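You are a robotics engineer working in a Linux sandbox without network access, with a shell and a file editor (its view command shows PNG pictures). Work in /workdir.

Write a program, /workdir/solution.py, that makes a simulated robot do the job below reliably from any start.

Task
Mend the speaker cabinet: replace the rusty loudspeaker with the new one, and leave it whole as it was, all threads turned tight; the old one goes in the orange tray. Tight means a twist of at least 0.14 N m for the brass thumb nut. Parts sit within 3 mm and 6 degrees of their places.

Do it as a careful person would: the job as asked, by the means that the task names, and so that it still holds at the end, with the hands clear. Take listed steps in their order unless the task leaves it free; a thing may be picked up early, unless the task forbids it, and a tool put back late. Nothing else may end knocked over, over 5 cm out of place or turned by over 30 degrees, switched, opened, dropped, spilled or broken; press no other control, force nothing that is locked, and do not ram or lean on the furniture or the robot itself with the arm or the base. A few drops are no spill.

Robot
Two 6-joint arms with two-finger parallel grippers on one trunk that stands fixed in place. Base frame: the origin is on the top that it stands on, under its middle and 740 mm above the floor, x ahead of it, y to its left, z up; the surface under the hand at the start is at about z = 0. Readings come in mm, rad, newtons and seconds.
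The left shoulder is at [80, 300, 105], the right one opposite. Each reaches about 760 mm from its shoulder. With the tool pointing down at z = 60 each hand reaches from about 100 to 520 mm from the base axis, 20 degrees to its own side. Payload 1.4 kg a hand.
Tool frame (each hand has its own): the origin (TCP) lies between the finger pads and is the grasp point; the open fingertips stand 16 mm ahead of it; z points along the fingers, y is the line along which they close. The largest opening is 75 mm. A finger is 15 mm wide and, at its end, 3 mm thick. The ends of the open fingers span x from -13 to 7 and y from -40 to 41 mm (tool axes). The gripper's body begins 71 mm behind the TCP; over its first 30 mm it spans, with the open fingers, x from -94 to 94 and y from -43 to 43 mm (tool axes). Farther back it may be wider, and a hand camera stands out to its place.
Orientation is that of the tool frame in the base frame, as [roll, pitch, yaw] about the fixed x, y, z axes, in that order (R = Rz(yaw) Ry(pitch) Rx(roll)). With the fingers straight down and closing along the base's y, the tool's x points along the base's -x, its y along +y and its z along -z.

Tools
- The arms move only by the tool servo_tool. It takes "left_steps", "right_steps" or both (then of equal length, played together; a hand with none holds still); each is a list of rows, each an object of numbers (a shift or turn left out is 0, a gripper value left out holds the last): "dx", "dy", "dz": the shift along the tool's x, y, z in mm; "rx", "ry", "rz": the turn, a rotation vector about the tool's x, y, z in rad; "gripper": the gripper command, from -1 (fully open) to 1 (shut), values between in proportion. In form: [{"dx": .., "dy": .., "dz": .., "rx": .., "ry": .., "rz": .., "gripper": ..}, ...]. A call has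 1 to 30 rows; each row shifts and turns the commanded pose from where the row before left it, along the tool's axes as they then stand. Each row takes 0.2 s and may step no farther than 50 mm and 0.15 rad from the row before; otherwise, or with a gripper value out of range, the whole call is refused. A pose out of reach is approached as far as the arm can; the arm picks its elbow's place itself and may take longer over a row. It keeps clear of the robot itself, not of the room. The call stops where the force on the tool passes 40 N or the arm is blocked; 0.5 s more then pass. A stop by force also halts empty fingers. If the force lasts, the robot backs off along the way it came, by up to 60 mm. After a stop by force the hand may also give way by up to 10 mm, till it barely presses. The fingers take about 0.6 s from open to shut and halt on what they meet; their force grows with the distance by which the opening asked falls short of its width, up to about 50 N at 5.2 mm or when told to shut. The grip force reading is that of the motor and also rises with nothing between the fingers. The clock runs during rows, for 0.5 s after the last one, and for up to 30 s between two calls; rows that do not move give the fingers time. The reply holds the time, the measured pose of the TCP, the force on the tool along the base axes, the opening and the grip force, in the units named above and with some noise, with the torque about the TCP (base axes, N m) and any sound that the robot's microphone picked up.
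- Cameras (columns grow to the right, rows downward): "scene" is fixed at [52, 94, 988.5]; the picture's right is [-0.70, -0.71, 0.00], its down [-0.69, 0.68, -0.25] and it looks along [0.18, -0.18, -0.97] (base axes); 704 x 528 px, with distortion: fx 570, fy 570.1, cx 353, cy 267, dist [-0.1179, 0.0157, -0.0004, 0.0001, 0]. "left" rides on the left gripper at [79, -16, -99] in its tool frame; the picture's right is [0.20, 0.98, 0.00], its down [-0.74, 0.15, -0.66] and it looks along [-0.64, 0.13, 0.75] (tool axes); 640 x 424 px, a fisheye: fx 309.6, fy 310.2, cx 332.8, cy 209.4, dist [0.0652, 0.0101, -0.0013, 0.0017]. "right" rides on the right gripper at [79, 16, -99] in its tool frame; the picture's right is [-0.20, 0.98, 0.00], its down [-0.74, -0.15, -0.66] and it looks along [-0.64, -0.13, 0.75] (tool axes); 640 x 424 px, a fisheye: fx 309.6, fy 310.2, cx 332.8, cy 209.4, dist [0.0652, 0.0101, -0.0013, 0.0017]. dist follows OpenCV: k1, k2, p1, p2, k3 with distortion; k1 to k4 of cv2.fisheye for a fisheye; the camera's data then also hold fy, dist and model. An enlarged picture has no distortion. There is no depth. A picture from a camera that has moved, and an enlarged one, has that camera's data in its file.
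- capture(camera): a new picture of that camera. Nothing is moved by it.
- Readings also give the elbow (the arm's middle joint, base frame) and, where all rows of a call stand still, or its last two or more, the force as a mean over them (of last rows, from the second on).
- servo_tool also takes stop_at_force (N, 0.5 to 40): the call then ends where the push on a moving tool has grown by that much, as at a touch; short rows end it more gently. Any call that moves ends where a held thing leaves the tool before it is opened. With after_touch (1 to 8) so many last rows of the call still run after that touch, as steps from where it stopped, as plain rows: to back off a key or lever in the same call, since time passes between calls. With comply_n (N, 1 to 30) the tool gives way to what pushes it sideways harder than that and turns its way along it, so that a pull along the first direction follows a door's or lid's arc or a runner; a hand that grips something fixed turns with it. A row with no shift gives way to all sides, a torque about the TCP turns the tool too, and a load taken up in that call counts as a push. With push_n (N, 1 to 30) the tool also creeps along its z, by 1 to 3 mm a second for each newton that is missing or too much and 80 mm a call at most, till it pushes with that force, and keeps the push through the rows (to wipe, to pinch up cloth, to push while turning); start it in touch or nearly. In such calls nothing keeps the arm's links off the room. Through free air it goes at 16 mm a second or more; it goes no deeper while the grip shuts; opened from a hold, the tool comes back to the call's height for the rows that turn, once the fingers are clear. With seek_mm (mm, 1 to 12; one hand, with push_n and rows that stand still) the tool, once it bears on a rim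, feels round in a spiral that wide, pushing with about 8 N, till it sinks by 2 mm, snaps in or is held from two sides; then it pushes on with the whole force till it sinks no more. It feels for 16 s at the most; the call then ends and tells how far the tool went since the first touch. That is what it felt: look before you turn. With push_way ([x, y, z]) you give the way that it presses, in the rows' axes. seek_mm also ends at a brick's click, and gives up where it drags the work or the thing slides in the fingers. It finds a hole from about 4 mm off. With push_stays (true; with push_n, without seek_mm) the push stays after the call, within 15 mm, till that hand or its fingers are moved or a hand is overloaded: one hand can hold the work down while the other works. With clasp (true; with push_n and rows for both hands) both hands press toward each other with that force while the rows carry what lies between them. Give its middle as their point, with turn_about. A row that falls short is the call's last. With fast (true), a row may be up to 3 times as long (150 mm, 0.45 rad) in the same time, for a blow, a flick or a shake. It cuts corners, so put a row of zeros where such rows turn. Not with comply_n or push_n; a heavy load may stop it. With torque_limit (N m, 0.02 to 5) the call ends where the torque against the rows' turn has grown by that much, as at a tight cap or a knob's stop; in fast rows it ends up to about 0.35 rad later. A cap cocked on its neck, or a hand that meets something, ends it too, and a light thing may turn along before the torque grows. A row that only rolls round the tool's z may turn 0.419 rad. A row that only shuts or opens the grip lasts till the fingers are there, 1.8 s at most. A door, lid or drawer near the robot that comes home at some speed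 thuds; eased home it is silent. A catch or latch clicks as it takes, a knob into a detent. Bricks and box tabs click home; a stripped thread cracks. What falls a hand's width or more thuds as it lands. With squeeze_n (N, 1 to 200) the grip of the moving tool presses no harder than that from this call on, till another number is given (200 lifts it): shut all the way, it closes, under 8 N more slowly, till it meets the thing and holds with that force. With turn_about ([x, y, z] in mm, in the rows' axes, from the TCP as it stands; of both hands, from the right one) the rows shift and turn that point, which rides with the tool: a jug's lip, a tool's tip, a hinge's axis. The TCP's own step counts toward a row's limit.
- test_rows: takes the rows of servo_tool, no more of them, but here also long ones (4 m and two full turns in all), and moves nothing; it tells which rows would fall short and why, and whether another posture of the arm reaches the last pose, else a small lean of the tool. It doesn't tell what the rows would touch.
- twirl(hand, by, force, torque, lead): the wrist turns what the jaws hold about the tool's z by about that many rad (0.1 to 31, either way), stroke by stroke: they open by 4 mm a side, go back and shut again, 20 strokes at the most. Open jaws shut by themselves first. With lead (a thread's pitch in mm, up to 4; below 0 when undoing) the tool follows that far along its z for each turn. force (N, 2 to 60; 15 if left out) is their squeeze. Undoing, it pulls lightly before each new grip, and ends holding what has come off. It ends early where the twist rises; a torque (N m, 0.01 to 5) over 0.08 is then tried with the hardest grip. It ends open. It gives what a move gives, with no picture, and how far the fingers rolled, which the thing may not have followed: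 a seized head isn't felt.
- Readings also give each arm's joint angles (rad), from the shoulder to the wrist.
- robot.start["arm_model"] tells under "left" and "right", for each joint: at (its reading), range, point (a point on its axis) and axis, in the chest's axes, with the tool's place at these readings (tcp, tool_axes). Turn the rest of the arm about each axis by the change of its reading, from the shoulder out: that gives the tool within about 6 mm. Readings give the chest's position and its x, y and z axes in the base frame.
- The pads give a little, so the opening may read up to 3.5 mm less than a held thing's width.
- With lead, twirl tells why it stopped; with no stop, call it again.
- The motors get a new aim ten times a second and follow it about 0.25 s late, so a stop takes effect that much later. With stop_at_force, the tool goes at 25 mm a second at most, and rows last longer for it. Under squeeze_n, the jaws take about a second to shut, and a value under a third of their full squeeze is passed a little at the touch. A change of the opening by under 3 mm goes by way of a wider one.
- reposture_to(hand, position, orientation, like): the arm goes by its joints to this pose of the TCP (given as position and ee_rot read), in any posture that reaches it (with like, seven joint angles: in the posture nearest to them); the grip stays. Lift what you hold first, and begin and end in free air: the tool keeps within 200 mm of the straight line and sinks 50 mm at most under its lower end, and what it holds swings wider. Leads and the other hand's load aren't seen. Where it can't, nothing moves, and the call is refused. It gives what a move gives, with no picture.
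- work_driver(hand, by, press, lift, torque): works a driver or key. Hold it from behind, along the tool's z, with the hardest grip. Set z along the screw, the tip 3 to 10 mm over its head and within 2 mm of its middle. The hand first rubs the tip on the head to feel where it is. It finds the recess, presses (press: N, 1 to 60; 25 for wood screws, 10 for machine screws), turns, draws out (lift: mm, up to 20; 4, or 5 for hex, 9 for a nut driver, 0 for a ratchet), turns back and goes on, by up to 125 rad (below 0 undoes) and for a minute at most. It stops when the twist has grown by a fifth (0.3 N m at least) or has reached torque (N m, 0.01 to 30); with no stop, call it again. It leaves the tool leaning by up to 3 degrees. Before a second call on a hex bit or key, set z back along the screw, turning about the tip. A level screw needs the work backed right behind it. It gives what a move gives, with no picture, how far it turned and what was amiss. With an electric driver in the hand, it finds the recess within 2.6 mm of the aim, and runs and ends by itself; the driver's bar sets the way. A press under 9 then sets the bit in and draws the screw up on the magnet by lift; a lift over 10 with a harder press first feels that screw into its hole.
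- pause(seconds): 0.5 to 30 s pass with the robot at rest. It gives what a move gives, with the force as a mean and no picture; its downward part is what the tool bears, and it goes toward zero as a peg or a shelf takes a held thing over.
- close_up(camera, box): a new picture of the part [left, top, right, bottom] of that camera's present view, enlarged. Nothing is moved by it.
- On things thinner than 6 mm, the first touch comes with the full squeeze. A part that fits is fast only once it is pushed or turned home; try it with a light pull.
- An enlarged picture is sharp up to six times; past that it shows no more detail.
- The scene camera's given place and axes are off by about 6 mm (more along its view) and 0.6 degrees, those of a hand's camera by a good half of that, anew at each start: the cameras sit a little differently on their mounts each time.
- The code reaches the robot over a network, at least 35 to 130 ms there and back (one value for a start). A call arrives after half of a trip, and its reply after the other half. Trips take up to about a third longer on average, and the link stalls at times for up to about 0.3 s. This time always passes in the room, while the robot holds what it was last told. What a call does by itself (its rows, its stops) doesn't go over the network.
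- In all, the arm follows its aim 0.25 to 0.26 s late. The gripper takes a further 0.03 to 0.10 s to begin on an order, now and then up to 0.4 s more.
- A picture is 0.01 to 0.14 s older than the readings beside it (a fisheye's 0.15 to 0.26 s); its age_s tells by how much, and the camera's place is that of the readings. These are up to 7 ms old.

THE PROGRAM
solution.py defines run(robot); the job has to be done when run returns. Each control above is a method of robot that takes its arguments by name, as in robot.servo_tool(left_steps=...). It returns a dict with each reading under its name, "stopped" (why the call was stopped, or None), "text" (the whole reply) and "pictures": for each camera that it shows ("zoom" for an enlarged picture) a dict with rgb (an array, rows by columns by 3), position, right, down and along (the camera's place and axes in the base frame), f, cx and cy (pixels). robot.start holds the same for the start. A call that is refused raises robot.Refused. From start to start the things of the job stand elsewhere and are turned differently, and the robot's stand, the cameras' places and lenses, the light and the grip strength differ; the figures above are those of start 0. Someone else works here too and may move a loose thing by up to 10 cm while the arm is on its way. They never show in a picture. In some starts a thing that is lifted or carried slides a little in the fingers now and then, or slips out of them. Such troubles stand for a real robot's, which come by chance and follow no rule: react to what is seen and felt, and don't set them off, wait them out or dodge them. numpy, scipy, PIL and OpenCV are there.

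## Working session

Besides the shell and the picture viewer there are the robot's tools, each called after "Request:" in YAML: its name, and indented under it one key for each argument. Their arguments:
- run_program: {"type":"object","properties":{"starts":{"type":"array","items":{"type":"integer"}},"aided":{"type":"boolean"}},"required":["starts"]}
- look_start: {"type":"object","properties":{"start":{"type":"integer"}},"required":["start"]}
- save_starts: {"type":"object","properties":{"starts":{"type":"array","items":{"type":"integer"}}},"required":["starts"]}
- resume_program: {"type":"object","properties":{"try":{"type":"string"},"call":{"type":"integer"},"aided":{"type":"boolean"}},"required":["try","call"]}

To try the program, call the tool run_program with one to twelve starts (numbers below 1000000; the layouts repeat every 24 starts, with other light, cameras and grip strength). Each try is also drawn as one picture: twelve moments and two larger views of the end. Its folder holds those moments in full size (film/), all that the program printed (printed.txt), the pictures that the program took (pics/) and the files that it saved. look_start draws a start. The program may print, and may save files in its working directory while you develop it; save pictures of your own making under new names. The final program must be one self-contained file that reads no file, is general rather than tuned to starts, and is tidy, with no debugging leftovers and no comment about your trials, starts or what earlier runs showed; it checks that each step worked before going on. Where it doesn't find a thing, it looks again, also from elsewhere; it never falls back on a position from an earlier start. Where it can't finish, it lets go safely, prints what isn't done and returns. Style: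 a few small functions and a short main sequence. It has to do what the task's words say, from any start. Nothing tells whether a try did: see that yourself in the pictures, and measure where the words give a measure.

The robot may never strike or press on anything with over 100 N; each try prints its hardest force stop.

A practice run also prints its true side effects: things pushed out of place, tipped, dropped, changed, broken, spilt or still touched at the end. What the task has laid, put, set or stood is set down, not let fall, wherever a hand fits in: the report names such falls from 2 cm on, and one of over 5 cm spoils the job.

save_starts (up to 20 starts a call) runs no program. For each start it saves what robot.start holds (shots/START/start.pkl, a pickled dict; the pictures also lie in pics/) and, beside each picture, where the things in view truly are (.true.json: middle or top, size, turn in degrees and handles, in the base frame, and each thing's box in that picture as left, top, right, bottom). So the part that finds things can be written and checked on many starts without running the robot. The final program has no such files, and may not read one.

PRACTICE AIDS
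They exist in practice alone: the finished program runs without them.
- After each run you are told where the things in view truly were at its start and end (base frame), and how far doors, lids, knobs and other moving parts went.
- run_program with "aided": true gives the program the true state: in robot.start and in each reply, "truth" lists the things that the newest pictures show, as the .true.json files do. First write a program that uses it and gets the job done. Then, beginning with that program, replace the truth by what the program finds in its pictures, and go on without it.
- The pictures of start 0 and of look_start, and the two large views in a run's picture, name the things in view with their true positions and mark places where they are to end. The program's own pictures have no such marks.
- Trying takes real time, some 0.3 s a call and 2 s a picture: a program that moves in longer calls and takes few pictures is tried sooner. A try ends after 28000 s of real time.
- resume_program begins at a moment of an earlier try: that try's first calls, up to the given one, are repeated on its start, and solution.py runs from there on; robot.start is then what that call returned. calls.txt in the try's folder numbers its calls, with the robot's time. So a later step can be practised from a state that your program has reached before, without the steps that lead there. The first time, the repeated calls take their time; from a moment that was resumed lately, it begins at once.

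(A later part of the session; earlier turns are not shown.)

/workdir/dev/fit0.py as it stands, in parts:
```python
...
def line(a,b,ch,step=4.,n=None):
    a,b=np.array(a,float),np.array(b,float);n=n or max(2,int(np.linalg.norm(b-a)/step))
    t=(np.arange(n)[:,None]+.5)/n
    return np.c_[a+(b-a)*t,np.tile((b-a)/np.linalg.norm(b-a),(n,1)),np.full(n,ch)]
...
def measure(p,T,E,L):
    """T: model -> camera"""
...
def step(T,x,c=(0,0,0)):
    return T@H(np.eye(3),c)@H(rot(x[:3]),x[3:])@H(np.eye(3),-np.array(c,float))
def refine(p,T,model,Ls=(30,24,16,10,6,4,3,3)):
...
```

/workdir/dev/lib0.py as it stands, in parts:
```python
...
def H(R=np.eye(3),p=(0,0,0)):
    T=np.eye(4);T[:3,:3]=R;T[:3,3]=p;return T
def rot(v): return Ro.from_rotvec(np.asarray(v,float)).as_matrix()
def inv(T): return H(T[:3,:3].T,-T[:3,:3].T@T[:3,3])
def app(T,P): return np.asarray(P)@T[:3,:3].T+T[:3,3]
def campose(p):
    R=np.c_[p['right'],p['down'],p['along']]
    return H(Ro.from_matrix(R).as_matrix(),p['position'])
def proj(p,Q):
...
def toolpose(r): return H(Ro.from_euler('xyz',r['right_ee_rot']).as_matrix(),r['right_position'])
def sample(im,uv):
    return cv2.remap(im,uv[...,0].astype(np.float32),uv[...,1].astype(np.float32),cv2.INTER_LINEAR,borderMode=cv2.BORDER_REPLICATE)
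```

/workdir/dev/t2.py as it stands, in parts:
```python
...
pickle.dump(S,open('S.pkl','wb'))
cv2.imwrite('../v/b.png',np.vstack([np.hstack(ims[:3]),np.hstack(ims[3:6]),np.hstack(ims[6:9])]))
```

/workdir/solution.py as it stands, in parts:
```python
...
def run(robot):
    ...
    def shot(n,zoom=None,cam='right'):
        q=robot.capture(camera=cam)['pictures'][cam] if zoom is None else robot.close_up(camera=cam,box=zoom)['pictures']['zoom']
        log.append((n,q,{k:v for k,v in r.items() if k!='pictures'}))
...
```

Request:
run_program:
  starts: [3,21,23]
  aided: true

```text
start 3: the program ran to its end; ended at 33 s after 31 calls; force stops 0; side effects: none; picture: runs/005_start3/film.png
truly, at the start (base frame, mm): speaker cabinet middle [246.0, -111.0, 36.0], turned -86.0 degrees; new loudspeaker middle [250.0, -330.0, 19.0], turned 177.0 degrees; clamp bar middle [246.0, -111.0, 53.0], turned -86.0 degrees; brass thumb nut middle [242.0, -51.0, 64.0], turned -86.0 degrees; brass thumb nut middle [250.0, -171.0, 64.0], turned -86.0 degrees; rusty loudspeaker middle [246.0, -111.0, 30.0], turned -86.0 degrees; orange tray top [285.0, 97.0, 4.0], turned -90.0 degrees; purple coil middle [412.0, 300.0, 36.0], turned -80.0 degrees; fuse plug middle [348.0, 300.0, 23.0], turned -90.0 degrees; green coil middle [476.0, 300.0, 36.0], turned -65.0 degrees; black fluted knob middle [412.0, 230.0, 30.0], turned -90.0 degrees; voltage plug middle [348.0, 230.0, 23.0], turned -90.0 degrees; yellow coil middle [476.0, 230.0, 36.0], turned -110.0 degrees; coil block middle [350.0, 265.0, 10.0], turned -90.0 degrees; dial bulb middle [284.0, 300.0, 27.0], turned -90.0 degrees; dial bulb middle [284.0, 230.0, 27.0], turned -90.0 degrees
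truly, at the end (base frame, mm): speaker cabinet middle [246.0, -111.0, 36.0], turned -86.0 degrees; new loudspeaker middle [250.0, -330.0, 19.0], turned 177.0 degrees; clamp bar middle [246.0, -111.0, 53.0], turned -86.0 degrees; brass thumb nut middle [242.0, -51.0, 64.0], turned -86.0 degrees; brass thumb nut middle [250.0, -171.0, 64.0], turned -86.0 degrees; rusty loudspeaker middle [246.0, -111.0, 30.0], turned -86.0 degrees; orange tray top [285.0, 97.0, 4.0], turned -90.0 degrees; purple coil middle [412.0, 300.0, 36.0], turned -80.0 degrees; fuse plug middle [348.0, 300.0, 23.0], turned -90.0 degrees; green coil middle [476.0, 300.0, 36.0], turned -65.0 degrees; black fluted knob middle [412.0, 230.0, 30.0], turned -90.0 degrees; voltage plug middle [348.0, 230.0, 23.0], turned -90.0 degrees; yellow coil middle [476.0, 230.0, 36.0], turned -110.0 degrees; coil block middle [350.0, 265.0, 10.0], turned -90.0 degrees; dial bulb middle [284.0, 300.0, 27.0], turned -90.0 degrees; dial bulb middle [284.0, 230.0, 27.0], turned -90.0 degrees
cmd [ 226. -111.  140.] err [ 0.8  0.7 -1.6] [0.21 0.12 0.32] F [0.3, -0.1, -1.3] [0.731, 0.042, 0.0, 1.73, 1.368, 1.567, 0.726] None []
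cmd [ 246. -111.  130.] err [ 0.2 -0.9  0.2] [ 0.05 -0.11 -0.25] F [0.3, 0.5, -0.5] [0.763, 0.134, 0.0, 1.66, 1.346, 1.571, 0.168] None []
cmd [ 246. -111.  130.] err [ 0.5  0.1 -0.2] [-0.12  0.01 -0.14] F [1.2, 1.9, 0.8] [0.848, 0.133, 0.0, 1.667, 1.346, 1.573, -0.349] None []
cmd [ 246. -111.  130.] err [-0.7 -1.3 -0.3] [ 0.03 -0.09 -0.25] F [2.7, 1.8, 1.0] [0.93, 0.052, 0.0, 1.754, 1.335, 1.573, -0.965] None []
cmd [ 246. -111.  130.] err [ 0.   0.  -0.6] [ 0.06 -0.07  0.14] F [1.0, 0.9, 1.5] [0.628, -0.016, 0.0, 1.824, 1.333, 1.571, 1.426] None []
cmd [246. -51. 110.] err [-0.5 -0.9 -0.5] [-0.09  0.06 -0.21] F [-1.5, -1.0, 0.5] [0.824, 0.255, 0.0, 1.6, 1.29, 1.571, 0.827] None []
cmd [ 246. -171.  110.] err [ 1.1  0.6 -0.7] [ 0.03 -0.23 -0.43] F [0.8, 1.1, 0.6] [0.511, -0.028, 0.0, 1.915, 1.251, 1.573, 0.518] None []
cmd [ 186. -111.  200.] err [ 0.8 -0.2 -0.3] [0.45 0.34 0.1 ] F [-0.9, -1.5, -3.3] [1.068, -0.229, 0.0, 1.716, 1.45, 1.911, 1.033] None []
cmd [ 226. -111.  130.] err [ 1.6  0.2 -0.2] [ 0.25 -0.29 -0.4 ] F [-3.1, -2.5, -1.5] [0.63, 0.248, 0.0, 1.614, 1.517, 1.395, 0.614] None []
cmd [ 226. -111.  140.] err [ 0.   0.1 -0.1] [0.32 0.29 0.26] F [2.1, 0.7, 1.0] [0.73, 0.042, 0.0, 1.726, 1.375, 1.564, 0.724] None []
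cmd [190. -20. 140.] err [-0.3  0.6  0.4] [0.61 0.12 0.26] F [-2.5, -2.7, -2.5] [1.014, 0.216, 0.0, 1.524, 1.393, 1.564, 1.009] None []
75.1 0.0 [-0.3  0.6  0.4]
52.9 0.1 [-0.5  1.1  0.7]
21.9 0.0 [0.5 1.1 0.5]
0.0 40.5 [0.1 0.6 0.4]

start 21: the program ran to its end; ended at 31 s after 31 calls; force stops 0; side effects: none; picture: runs/005_start21/film.png
truly, at the start (base frame, mm): speaker cabinet middle [303.0, -98.0, 36.0], turned -86.0 degrees; new loudspeaker middle [373.0, -330.0, 19.0], turned -129.0 degrees; clamp bar middle [303.0, -98.0, 53.0], turned -86.0 degrees; brass thumb nut middle [299.0, -38.0, 64.0], turned -86.0 degrees; brass thumb nut middle [307.0, -158.0, 64.0], turned -86.0 degrees; rusty loudspeaker middle [303.0, -98.0, 30.0], turned -86.0 degrees; orange tray top [285.0, 97.0, 4.0], turned -90.0 degrees; purple coil middle [412.0, 300.0, 36.0], turned -80.0 degrees; fuse plug middle [348.0, 300.0, 23.0], turned -90.0 degrees; green coil middle [476.0, 300.0, 36.0], turned -65.0 degrees; black fluted knob middle [412.0, 230.0, 30.0], turned -90.0 degrees; voltage plug middle [348.0, 230.0, 23.0], turned -90.0 degrees; yellow coil middle [476.0, 230.0, 36.0], turned -110.0 degrees; coil block middle [350.0, 265.0, 10.0], turned -90.0 degrees; dial bulb middle [284.0, 300.0, 27.0], turned -90.0 degrees; dial bulb middle [284.0, 230.0, 27.0], turned -90.0 degrees
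truly, at the end (base frame, mm): speaker cabinet middle [303.0, -98.0, 36.0], turned -86.0 degrees; new loudspeaker middle [373.0, -330.0, 19.0], turned -129.0 degrees; clamp bar middle [303.0, -98.0, 53.0], turned -86.0 degrees; brass thumb nut middle [299.0, -38.0, 64.0], turned -86.0 degrees; brass thumb nut middle [307.0, -158.0, 64.0], turned -86.0 degrees; rusty loudspeaker middle [303.0, -98.0, 30.0], turned -86.0 degrees; orange tray top [285.0, 97.0, 4.0], turned -90.0 degrees; purple coil middle [412.0, 300.0, 36.0], turned -80.0 degrees; fuse plug middle [348.0, 300.0, 23.0], turned -90.0 degrees; green coil middle [476.0, 300.0, 36.0], turned -65.0 degrees; black fluted knob middle [412.0, 230.0, 30.0], turned -90.0 degrees; voltage plug middle [348.0, 230.0, 23.0], turned -90.0 degrees; yellow coil middle [476.0, 230.0, 36.0], turned -110.0 degrees; coil block middle [350.0, 265.0, 10.0], turned -90.0 degrees; dial bulb middle [284.0, 300.0, 27.0], turned -90.0 degrees; dial bulb middle [284.0, 230.0, 27.0], turned -90.0 degrees
cmd [283. -98. 140.] err [ 0.5 -0.2  1.8] [0.61 0.12 0.32] F [-0.1, 0.7, 0.9] [0.642, 0.239, 0.0, 1.491, 1.407, 1.56, 0.637] None []
cmd [303. -98. 130.] err [ 0.  -0.2  0.2] [-0.02  0.19 -0.37] F [-2.9, -1.9, -1.2] [0.679, 0.342, 0.0, 1.403, 1.398, 1.567, 0.086] None []
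cmd [303. -98. 130.] err [ 0.7  0.3 -0.3] [ 0.08  0.19 -0.42] F [-0.1, -0.3, -0.9] [0.75, 0.326, 0.0, 1.426, 1.391, 1.567, -0.442] None []
cmd [303. -98. 130.] err [-0.1 -0.7 -0.9] [-0.1   0.3  -0.25] F [2.2, 1.7, 0.5] [0.813, 0.241, 0.0, 1.538, 1.368, 1.569, -1.082] None []
cmd [303. -98. 130.] err [-0.9 -0.2 -0.4] [-0.06  0.23  0.25] F [2.8, 0.8, 0.5] [0.557, 0.192, 0.0, 1.599, 1.356, 1.571, 1.353] None []
cmd [303. -38. 110.] err [ 1.  -0.4 -0.5] [ 0.21 -0.   -0.49] F [-2.4, -3.6, -2.5] [0.735, 0.456, 0.0, 1.325, 1.358, 1.567, 0.744] None []
cmd [ 303. -158.  110.] err [-1.3 -1.4 -2.3] [-0.09  0.11 -0.21] F [2.5, 1.1, 1.2] [0.457, 0.18, 0.0, 1.698, 1.265, 1.573, 0.461] None []
cmd [243. -98. 200.] err [-0.9 -0.1  0. ] [0.3  0.23 0.03] F [1.1, 0.7, -0.1] [0.902, -0.091, 0.0, 1.604, 1.37, 1.874, 0.862] None []
cmd [283. -98. 130.] err [-7.6 -0.6 10. ] [ 0.06 -7.56 -0.4 ] F [-2.4, -1.0, 0.6] [0.611, 0.34, 0.0, 1.405, 1.532, 1.473, 0.611] None ['right hand out of reach, approached as far as the arm can']
cmd [283. -98. 140.] err [-9.1 -0.2  9.7] [ 0.22 -6.7   0.22] F [2.0, 1.6, 2.1] [0.702, 0.131, 0.0, 1.573, 1.346, 1.644, 0.695] None []
cmd [190. -20. 140.] err [-9.1 -1.6 -2.6] [ 0.1  -6.59  0.21] F [-0.8, -3.1, -1.5] [1.089, 0.147, 0.0, 1.604, 1.337, 1.672, 1.084] None []
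74.9 0.1 [-9.1 -1.6 -2.5]
52.8 0.0 [-8.6 -1.2 -2.8]
22.0 0.1 [-8.6 -1.1 -3. ]
0.0 45.5 [-7.6 -0.8 -2.9]

start 23: the program ran to its end; ended at 32 s after 31 calls; force stops 0; side effects: none; picture: runs/005_start23/film.png
truly, at the start (base frame, mm): speaker cabinet middle [314.0, -97.0, 36.0], turned -84.0 degrees; new loudspeaker middle [269.0, -332.0, 19.0], turned -131.0 degrees; clamp bar middle [314.0, -97.0, 53.0], turned -84.0 degrees; brass thumb nut middle [308.0, -38.0, 64.0], turned -84.0 degrees; brass thumb nut middle [320.0, -157.0, 64.0], turned -84.0 degrees; rusty loudspeaker middle [314.0, -97.0, 30.0], turned -84.0 degrees; orange tray top [285.0, 97.0, 4.0], turned -90.0 degrees; purple coil middle [412.0, 300.0, 36.0], turned -80.0 degrees; fuse plug middle [348.0, 300.0, 23.0], turned -90.0 degrees; green coil middle [476.0, 300.0, 36.0], turned -65.0 degrees; black fluted knob middle [412.0, 230.0, 30.0], turned -90.0 degrees; voltage plug middle [348.0, 230.0, 23.0], turned -90.0 degrees; yellow coil middle [476.0, 230.0, 36.0], turned -110.0 degrees; coil block middle [350.0, 265.0, 10.0], turned -90.0 degrees; dial bulb middle [284.0, 300.0, 27.0], turned -90.0 degrees; dial bulb middle [284.0, 230.0, 27.0], turned -90.0 degrees
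truly, at the end (base frame, mm): speaker cabinet middle [314.0, -97.0, 36.0], turned -84.0 degrees; new loudspeaker middle [269.0, -332.0, 19.0], turned -131.0 degrees; clamp bar middle [314.0, -97.0, 53.0], turned -84.0 degrees; brass thumb nut middle [308.0, -38.0, 64.0], turned -84.0 degrees; brass thumb nut middle [320.0, -157.0, 64.0], turned -84.0 degrees; rusty loudspeaker middle [314.0, -97.0, 30.0], turned -84.0 degrees; orange tray top [285.0, 97.0, 4.0], turned -90.0 degrees; purple coil middle [412.0, 300.0, 36.0], turned -80.0 degrees; fuse plug middle [348.0, 300.0, 23.0], turned -90.0 degrees; green coil middle [476.0, 300.0, 36.0], turned -65.0 degrees; black fluted knob middle [412.0, 230.0, 30.0], turned -90.0 degrees; voltage plug middle [348.0, 230.0, 23.0], turned -90.0 degrees; yellow coil middle [476.0, 230.0, 36.0], turned -110.0 degrees; coil block middle [350.0, 265.0, 10.0], turned -90.0 degrees; dial bulb middle [284.0, 300.0, 27.0], turned -90.0 degrees; dial bulb middle [284.0, 230.0, 27.0], turned -90.0 degrees
cmd [294. -97. 140.] err [-0.6  1.7  0.2] [0.21 0.   0.09] F [-2.8, -2.4, -2.1] [0.634, 0.281, 0.0, 1.445, 1.414, 1.567, 0.632] None []
cmd [314. -97. 130.] err [ 0.1 -0.5  0.1] [-0.11  0.2  -0.37] F [2.5, 2.0, 1.0] [0.663, 0.38, 0.0, 1.353, 1.414, 1.571, 0.07] None []
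cmd [314. -97. 130.] err [ 0.9 -0.2 -0.2] [-0.07  0.13 -0.25] F [1.0, 0.6, 1.2] [0.733, 0.361, 0.0, 1.379, 1.403, 1.571, -0.464] None []
cmd [314. -97. 130.] err [ 0.4 -0.1  0.1] [-0.14  0.05 -0.14] F [1.6, 0.1, -0.2] [0.794, 0.274, 0.0, 1.494, 1.375, 1.571, -1.101] None []
cmd [314. -97. 130.] err [-0.2  0.2 -1.1] [-0.1   0.19  0.25] F [1.5, 1.6, 0.8] [0.543, 0.234, 0.0, 1.548, 1.365, 1.571, 1.339] None []
cmd [314. -37. 110.] err [-0.5  0.  -0.1] [ 0.21 -0.12 -0.61] F [-2.8, -3.1, -1.2] [0.723, 0.489, 0.0, 1.274, 1.375, 1.569, 0.733] None []
cmd [ 314. -157.  110.] err [-1.3 -0.1 -0.7] [-0.2   0.29 -0.43] F [2.6, 2.0, 1.1] [0.449, 0.225, 0.0, 1.639, 1.285, 1.571, 0.456] None []
cmd [254. -97. 200.] err [-0.3  0.5 -2.4] [0.45 0.11 0.23] F [0.8, 0.0, -0.8] [0.871, -0.068, 0.0, 1.593, 1.346, 1.866, 0.829] None []
cmd [294. -97. 130.] err [-10.8  -1.1  16.8] [ -0.24 -10.31  -0.33] F [-2.1, -1.0, -1.0] [0.614, 0.337, 0.0, 1.372, 1.534, 1.503, 0.616] None ['right hand out of reach, approached as far as the arm can']
cmd [294. -97. 140.] err [-12.8   0.1  15.4] [-0.03 -9.97 -0.04] F [2.9, 1.5, 0.6] [0.71, 0.119, 0.0, 1.562, 1.328, 1.684, 0.703] None []
cmd [190. -20. 140.] err [-12.5  -0.4  -1.5] [-0.03 -9.91 -0.04] F [-1.4, -3.5, -1.1] [1.129, 0.122, 0.0, 1.623, 1.321, 1.726, 1.122] None []
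75.1 0.1 [-12.4  -0.3  -1.5]
53.0 0.1 [-12.6   0.   -1.6]
22.1 0.0 [-11.8   0.3  -1.5]
0.0 41.8 [-12.    0.7  -1.2]
```

```bash
cd /workdir; python3 -c "
import cv2,numpy as np,pickle
L=pickle.load(open('runs/005_start21/log.pkl','rb'))
z=[q['rgb'][:,:,::-1] for n,q,r in L if n!='v']
print([(n,q['f'],q['cx'],q['cy']) for n,q,r in L if n!='v'])
g=lambda im:np.uint8(255*(im/255.)**.6)
z=[g(z[i]) for i in (0,1,2,4,5,6)]
cv2.imwrite('v/b.png',np.vstack([np.hstack(z[:3]),np.hstack(z[3:6])]))
"
```

```text
[('gz', 677.9, 327.6, 264.7), ('tipL', 2076.1, 826.3, 315.6), ('tipR', 2000.7, -307.6, 454.4), ('gz', 677.9, 327.6, 264.7), ('gz', 677.9, 327.6, 264.7), ('gz', 677.9, 327.6, 264.7), ('tipL', 2170.5, 304.3, 387.2)]
```

View /workdir/v/b.png

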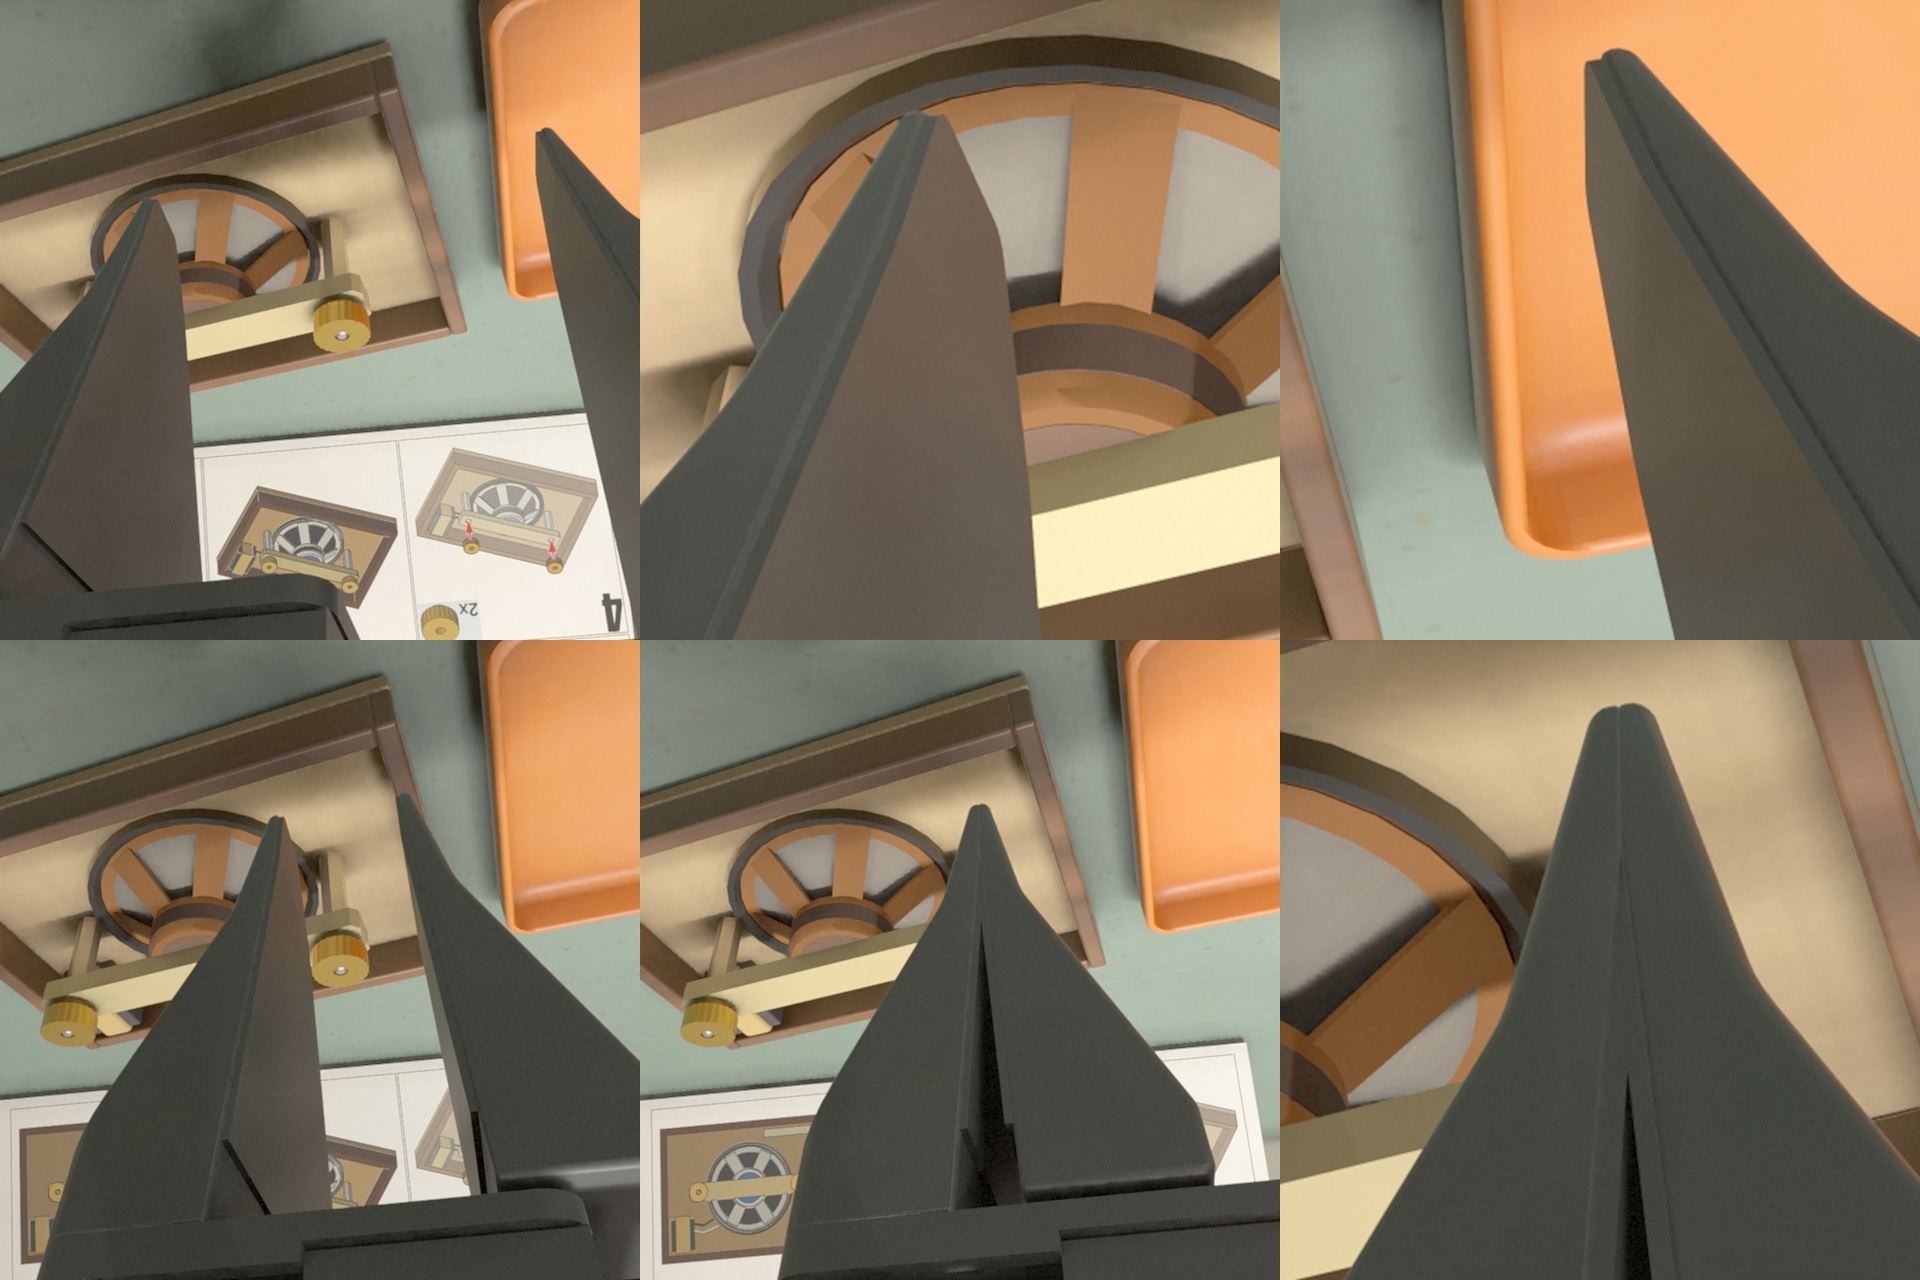

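```bash
cd /workdir/dev; sed -i 's/^M=dict.*/M=dict(a=105.,b=75.,h=32.,rho=1.36,w=7.95,hf=12.1,Ro=51.57,hr=16.7,lx0=-90.,lx1=-20.,ly0=-63.55,ly1=-54.5,nr=10.86)/' fit0.py; cat > t4.py <<'EOF'
from fit0 import *
L=pickle.load(open('../runs/005_start21/log.pkl','rb'))
G=[(q,r) for n,q,r in L if n!='v']
Rs=[(inv(toolpose(r))@campose(q)) for n,q,r in L]
Rn=Ro.from_matrix([T[:3,:3] for T in Rs]).mean().as_matrix();print(np.round(Rn,5).tolist(),np.mean([T[:3,3] for T in Rs],0))
def ray(p,uv): return Rn@np.array([(uv[0]-p['cx'])/p['f'],(uv[1]-p['cy'])/p['f'],1])
def tri(a,b):
    x=np.linalg.lstsq(np.c_[a,-b],[0,-75,0],rcond=None)[0];return a*x[0],b*x[1]
c=np.array([79,16,-99.4])
for l,r in [((300,115),(306,61)),((361,230),(306,190))]:
    a,b=tri(ray(G[1][0],l),ray(G[2][0],r));print(a+c,b+c)
y=tri(ray(G[1][0],(300,115)),ray(G[2][0],(306,61)))[0][1]
for i,uv in [(1,(90,640)),(1,(398,640)),(0,(25,522)),(0,(92,590)),(0,(200,580))]:
    a=ray(G[i][0],uv);print(a*y/a[1]+c)
for i,uv in [(2,(395,640)),(2,(640,620))]:
    a=ray(G[i][0],uv);print(a*(y+75)/a[1]+c)
for st,cc,yaw in ((3,(246,-111),-86),(21,(303,-98),-86),(23,(314,-97),-84)):
  L=pickle.load(open(f'../runs/005_start{st}/log.pkl','rb'));Tc=H(rot([0,0,np.radians(yaw)]),[*cc,0]);print(st)
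  for n,p,r in L:
    if n!='v':continue
    T0=inv(campose(p))@Tc
    T,sc,dbg=max((refine(p,step(T0,np.r_[0,0,0,dx,dy,0]),cab) for dx in (-10,0,10) for dy in (-10,0,10)),key=lambda o:o[1])
    D=Tc@inv(T)@inv(campose(p))
    print(round(sc,2),np.degrees(Ro.from_matrix(D[:3,:3]).as_rotvec()),app(D,r['right_position'])-r['right_position'],r['right_joint angles'])
EOF
python3 t4.py
```

```text
[[-0.20265, -0.73818, -0.64344], [0.97925, -0.15268, -0.13326], [0.00013, -0.6571, 0.7538]] [ 78.74  15.91 -99.44]
[  7.91 -34.07  12.17] [ 8.11 40.93 12.3 ]
[ -2.76 -33.9   13.08] [-2.49 41.1  13.27]
[ 10.82 -34.07 -34.77]
[-20.96 -34.07  -8.63]
[ 12.61 -34.07 -59.21]
[ -5.9  -34.07 -59.26]
[-43.23 -34.07 -41.66]
[-20.37  40.93 -11.47]
[ 16.22  40.93 -44.55]
3
0.85 [ 1.19 -2.42 -1.99] [-0.9   4.09 -5.58] [0.731, 0.042, 0.0, 1.73, 1.368, 1.567, 0.726]
0.75 [ 1.17 -2.26 -2.03] [-1.55  4.91 -5.69] [0.763, 0.134, 0.0, 1.66, 1.346, 1.571, 0.168]
0.83 [ 1.38 -2.14 -2.1 ] [-2.81  5.49 -5.39] [0.848, 0.133, 0.0, 1.667, 1.346, 1.573, -0.349]
0.8 [ 1.58 -1.63 -1.95] [-3.72  5.   -4.7 ] [0.93, 0.052, 0.0, 1.754, 1.335, 1.573, -0.965]
0.81 [ 0.98 -2.46 -1.6 ] [-0.62  2.91 -4.72] [0.628, -0.016, 0.0, 1.824, 1.333, 1.571, 1.426]
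0.78 [ 1.33 -2.19 -1.98] [-1.53  4.43 -5.26] [0.824, 0.255, 0.0, 1.6, 1.29, 1.571, 0.827]
0.81 [ 0.62 -2.54 -1.91] [ 0.92  2.91 -5.56] [0.511, -0.028, 0.0, 1.915, 1.251, 1.573, 0.518]
0.86 [ 2.72 -1.52 -1.69] [-2.32  6.08 -1.99] [1.068, -0.229, 0.0, 1.716, 1.45, 1.911, 1.033]
0.72 [ 0.39 -3.02 -1.57] [-2.74  4.09 -8.88] [0.63, 0.248, 0.0, 1.614, 1.517, 1.395, 0.614]
21
0.83 [ 0.57 -2.51 -2.3 ] [-0.27  2.58 -2.94] [0.642, 0.239, 0.0, 1.491, 1.407, 1.56, 0.637]
0.77 [ 0.57 -2.35 -2.46] [ 1.15  3.35 -2.97] [0.679, 0.342, 0.0, 1.403, 1.398, 1.567, 0.086]
0.82 [ 0.63 -2.2  -2.5 ] [ 0.45  5.66 -2.67] [0.75, 0.326, 0.0, 1.426, 1.391, 1.567, -0.442]
0.76 [ 0.73 -1.87 -2.35] [-1.37  7.14 -1.73] [0.813, 0.241, 0.0, 1.538, 1.368, 1.569, -1.082]
0.83 [ 0.09 -2.54 -2.04] [-2.58  1.25 -2.22] [0.557, 0.192, 0.0, 1.599, 1.356, 1.571, 1.353]
0.81 [ 0.63 -2.38 -2.46] [ 0.22  2.02 -3.16] [0.735, 0.456, 0.0, 1.325, 1.358, 1.567, 0.744]
0.82 [ 0.07 -2.52 -2.34] [ 0.87  0.64 -2.86] [0.457, 0.18, 0.0, 1.698, 1.265, 1.573, 0.461]
0.84 [ 1.86 -1.99 -2.02] [-2.46  4.59  0.36] [0.902, -0.091, 0.0, 1.604, 1.37, 1.874, 0.862]
0.73 [-0.03 -3.05 -2.17] [-0.32  2.98 -4.99] [0.611, 0.34, 0.0, 1.405, 1.532, 1.473, 0.611]
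23
0.83 [ 3.48 -1.67  3.35] [-1.29  8.91 -2.26] [0.634, 0.281, 0.0, 1.445, 1.414, 1.567, 0.632]
0.79 [ 3.39 -1.14  2.99] [-0.92  9.59 -3.28] [0.663, 0.38, 0.0, 1.353, 1.414, 1.571, 0.07]
0.82 [ 3.61 -0.91  3.07] [-3.43 13.31 -4.07] [0.733, 0.361, 0.0, 1.379, 1.403, 1.571, -0.464]
0.83 [ 3.69 -0.42  3.19] [-6.72 13.28 -3.99] [0.794, 0.274, 0.0, 1.494, 1.375, 1.571, -1.101]
0.83 [ 3.1  -1.82  3.59] [-2.41  6.07 -0.64] [0.543, 0.234, 0.0, 1.548, 1.365, 1.571, 1.339]
0.8 [ 3.42 -1.21  3.18] [-0.86  8.13 -2.35] [0.723, 0.489, 0.0, 1.274, 1.375, 1.569, 0.733]
0.84 [ 3.1  -2.21  3.21] [ 1.1   8.11 -1.9 ] [0.449, 0.225, 0.0, 1.639, 1.285, 1.571, 0.456]
0.85 [ 2.08 -0.51  3.79] [-5.46 10.78  1.43] [0.871, -0.068, 0.0, 1.593, 1.346, 1.866, 0.829]
0.78 [ 3.7  -2.11  3.19] [-1.12  8.89 -4.33] [0.614, 0.337, 0.0, 1.372, 1.534, 1.503, 0.616]
```

```bash
cd /workdir/dev; cat > t5.py <<'EOF'
from fit0 import *
ims=[]
xs=np.arange(700,-100,-2.5);ys=np.arange(300,-800,-2.5)
X,Y=np.meshgrid(xs,ys,indexing='ij')
for i in (0,1,2,4,5,7,8,11,15,16,17,18,19,20,21,22):
    s=pickle.load(open(f'../shots/{i}/start.pkl','rb'));p=s['pictures']['scene']
    uv=proj(p,app(inv(campose(p)),np.dstack([X,Y,0*X])))
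    im=sample(p['rgb'][:,:,::-1].copy(),uv)
    for x in range(0,700,100): cv2.line(im,(0,int((700-x)/2.5)),(440,int((700-x)/2.5)),(255,255,0) if x==500 else (90,90,90),1)
    for y in range(-700,300,100): cv2.line(im,(int((300-y)/2.5),0),(int((300-y)/2.5),320),(255,255,0) if y==-300 else (90,90,90),1)
    cv2.putText(im,str(i),(10,30),0,1,(0,0,255),2);ims.append(im)
cv2.imwrite('../v/b.png',np.vstack([np.hstack(ims[k:k+4]) for k in range(0,16,4)]))
EOF
python3 t5.py
```

```text
(no output)
```

View /workdir/v/b.png

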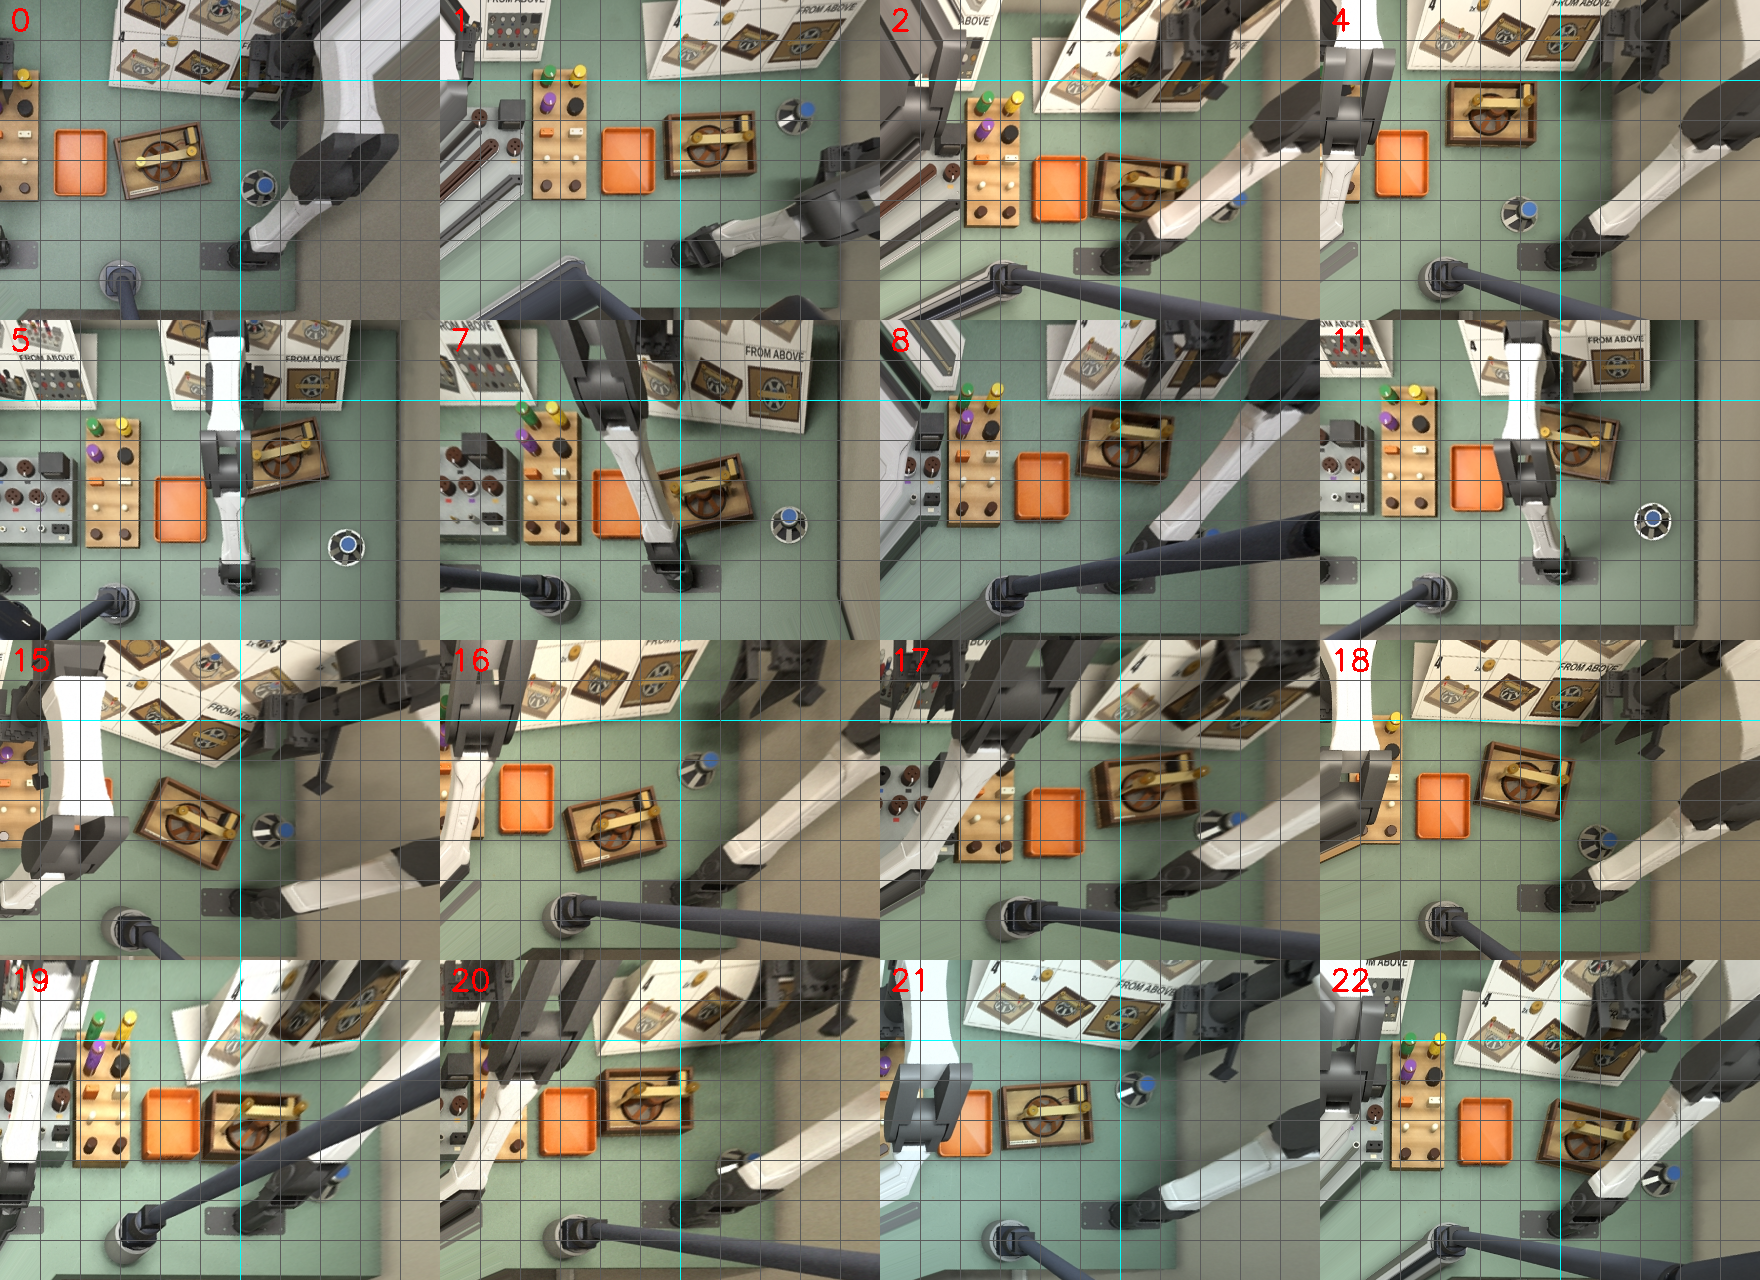

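```bash
cd /workdir/dev; cat > t6.py <<'EOF'
from fit0 import *
L=pickle.load(open('../runs/005_start21/log.pkl','rb'))
G=[q for n,q,r in L if n!='v']
Rn=Ro.from_matrix([[-0.20265, -0.73818, -0.64344], [0.97925, -0.15268, -0.13326], [0.00013, -0.6571, 0.7538]]).as_matrix()
c=np.array([79,16-3.43,-99.4]);Tm=H(Rn,c)
def ray(p,uv): return Rn@np.array([(uv[0]-p['cx'])/p['f'],(uv[1]-p['cy'])/p['f'],1])
def hit(d,n,k): return c+d*(k-n@c)/(n@d)
near=(np.array([1,0,.066]),7.3+.066*12.2)
def face(s,k): return (np.array([0,s,k]),37.5+k*13.1)
segs=[(1,(303,121),(358,224),face(-1,0)),(1,(363,250),(397,630),face(-1,.036)),(1,(135,338),(255,130),near),(1,(3,494),(50,450),near),
      (2,(306,183),(306,68),face(1,0)),(2,(393,630),(310,210),face(1,.036)),(2,(362,65),(535,257),near),(2,(580,297),(637,336),near),
      (1,(272,112),(296,114),near),(2,(309,61),(345,50),near)]
out=[]
for i,a,b,pl in segs[:8]:
    p=G[i];a,b=np.array(a,float),np.array(b,float)
    A,B=hit(ray(p,a),*pl),hit(ray(p,b),*pl)
    E=line(A,B,0,n=20)
    # finger is darker: try both polarities and several channels
    best=None
    for ch in (0,):
      for flip in (0,1):
        E=line(*((A,B),(B,A))[flip],ch,n=20);q,n,wt,ok=measure(p,inv(Tm),E,5)
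        if best is None or wt.sum()>best[0]:best=(wt.sum(),flip,q,wt)
    _,flip,q,wt=best
    vx,vy,x0,y0=cv2.fitLine(q[wt>.3].astype(np.float32),cv2.DIST_HUBER,0,.01,.01).ravel()
    d=np.array([vx,vy]);o=np.array([x0,y0])
    a2,b2=[o+d*((u-o)@d) for u in (a,b)]
    A,B=hit(ray(p,a2),*pl),hit(ray(p,b2),*pl)
    out.append((A,B)[::-1] if flip else (A,B));print(round(best[0],1),flip,a2-a,b2-b,A,B)
out=np.array(out);np.save('fing.npy',out)
def fingers(C,F=out):
    return np.vstack([line(a,b,0,n=12) for a,b in F]),None
def refine_f(p,T,E,Ls):
    T0=T;x=np.zeros(6)
    for L in Ls:
        q,n,wt,ok=measure(p,step(T0,x),E,L)
        for it in range(4):
            res=lambda x:((proj(p,app(step(T0,x),E[:,:3]))-q)*n).sum(1)
            r=res(x);J=np.stack([(res(x+np.eye(6)[k]*1e-4)-r)/1e-4 for k in range(6)],1)
            w=wt/(1+(r/(L*(.6,.35,.25,.2)[it]))**2)**2
            P=np.diag([1e6]*3+[.01]*3)
            x=x-np.linalg.solve(J.T@(J*w[:,None])+P,J.T@(w*r)+P@x)
    return step(T0,x),(wt*(abs(res(x))<1)).sum()/ok.sum(),x,np.median(abs(res(x)))
E=fingers(0)[0];Tn=inv(H(Rn,[79,16,-99.4]))
X=[]
for i in range(24):
    p=pickle.load(open(f'../shots/{i}/start.pkl','rb'))['pictures']['right']
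    T,sc,x,m=max((refine_f(p,step(Tn,np.r_[0,0,0,dx,dy,0]),E,(14,10,6,4,3)) for dx in(-5,0,5) for dy in (-4,0,4)),key=lambda o:o[1])
    X.append(inv(T)[:3,3]-[79,16,-99.4]);print(i,round(sc,2),X[-1],round(m,2),end=' | ' if i%2==0 else '\n')
print(np.mean(X,0),np.median(X,0),np.std(X,0))
for st in (3,21,23):
    L=pickle.load(open(f'../runs/005_start{st}/log.pkl','rb'))
    for p in [q for n,q,r in L if n=='gz'][:1]+[q for n,q,r in L if n=='v'][:3]:
        T,sc,x,m=max((refine_f(p,step(Tn,np.r_[0,0,0,dx,dy,0]),E,(24,14,10,6,4,3)) for dx in(-5,0,5) for dy in (-4,0,4)),key=lambda o:o[1])
        print(st,round(sc,2),inv(T)[:3,3]-[79,16,-99.4],round(m,2))
EOF
python3 t6.py
```

```text
20.0 0 [ 4.78 -2.18] [-1.86  0.85] [  6.95 -37.5   13.05] [ -2.25 -37.5   13.07]
14.0 0 [ 0.63 -0.07] [ 5.9  -0.61] [ -4.08 -37.52  12.52] [-22.75 -38.19  -6.09]
16.0 0 [-5.21 -3.13] [-1.45 -0.87] [  8.71 -43.34  -9.15] [  7.28 -41.05  12.43]
20.0 0 [3.19 2.79] [-1.57 -1.38] [  9.58 -46.41 -22.4 ] [  9.34 -45.21 -18.77]
20.0 0 [-1.04  0.01] [-2.41  0.03] [-1.59 37.5  12.82] [ 7.19 37.5  12.98]
15.0 0 [-3.13  0.63] [-3.93  0.78] [-23.76  38.25  -7.61] [-3.72 37.52 12.62]
20.0 0 [ 1.92 -1.75] [ 3.19 -2.92] [ 7.3  41.05 12.14] [  8.88  44.25 -11.68]
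20.0 0 [ 0.61 -0.87] [ 0.33 -0.47] [  9.16  45.01 -16.03] [  9.43  46.42 -20.06]
0 0.78 [ 8.46  2.24 -3.11] 0.28 | 1 0.84 [ 5.69  1.57 -6.17] 0.38
2 0.98 [-3.04  1.04  0.54] 0.17 | 3 0.85 [ 0.72 -0.05  4.52] 0.19
4 0.74 [-2.55 -0.04  7.28] 0.42 | 5 1.0 [ 0.18 -2.01 -3.59] 0.12
6 0.88 [0.58 0.98 2.48] 0.14 | 7 0.88 [-0.75 -0.47  1.77] 0.24
8 0.86 [ 5.98  5.12 -7.39] 0.18 | 9 1.0 [ 1.02  5.81 -4.64] 0.12
10 0.78 [2.38 2.92 0.14] 0.27 | 11 0.92 [ 2.29  0.73 -0.75] 0.16
12 1.0 [ 3.9   0.5  -3.89] 0.17 | 13 0.86 [ 1.67 -4.02 -2.98] 0.29
14 0.83 [ 8.25  1.35 -3.55] 0.15 | 15 0.82 [ 0.45  0.67 -1.27] 0.08
16 0.9 [-1.58  3.   -3.77] 0.19 | 17 0.7 [ 2.54 -0.08 -3.38] 0.22
18 1.0 [-1.99  5.11 -1.24] 0.16 | 19 0.91 [ 2.48 -2.24 -4.55] 0.13
20 0.88 [0.66 0.01 2.2 ] 0.16 | 21 0.84 [-0.32 -3.23  0.59] 0.13
22 0.52 [ 3.74 -1.62 -1.64] 0.42 | 23 0.87 [-2.21  1.89  1.56] 0.13
[ 1.61  0.8  -1.29] [ 0.87  0.7  -1.45] [3.11 2.44 3.4 ]
3 0.9 [ 1.11 -0.24  4.07] 0.43
3 0.85 [ 0.94 -0.01  3.81] 0.13
3 0.94 [1.   0.01 3.82] 0.15
3 0.8 [ 0.9  -0.05  3.95] 0.15
21 0.94 [-0.02 -3.4   0.1 ] 0.08
21 0.86 [-0.25 -3.23  0.31] 0.1
21 0.92 [-0.2  -3.23  0.25] 0.12
21 0.87 [-0.21 -3.22  0.41] 0.12
23 0.92 [-1.91  1.7   1.31] 0.29
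23 0.75 [-2.2   1.9   1.57] 0.2
23 0.95 [-2.06  1.91  1.12] 0.17
23 0.79 [-2.01  1.94  0.93] 0.2
```

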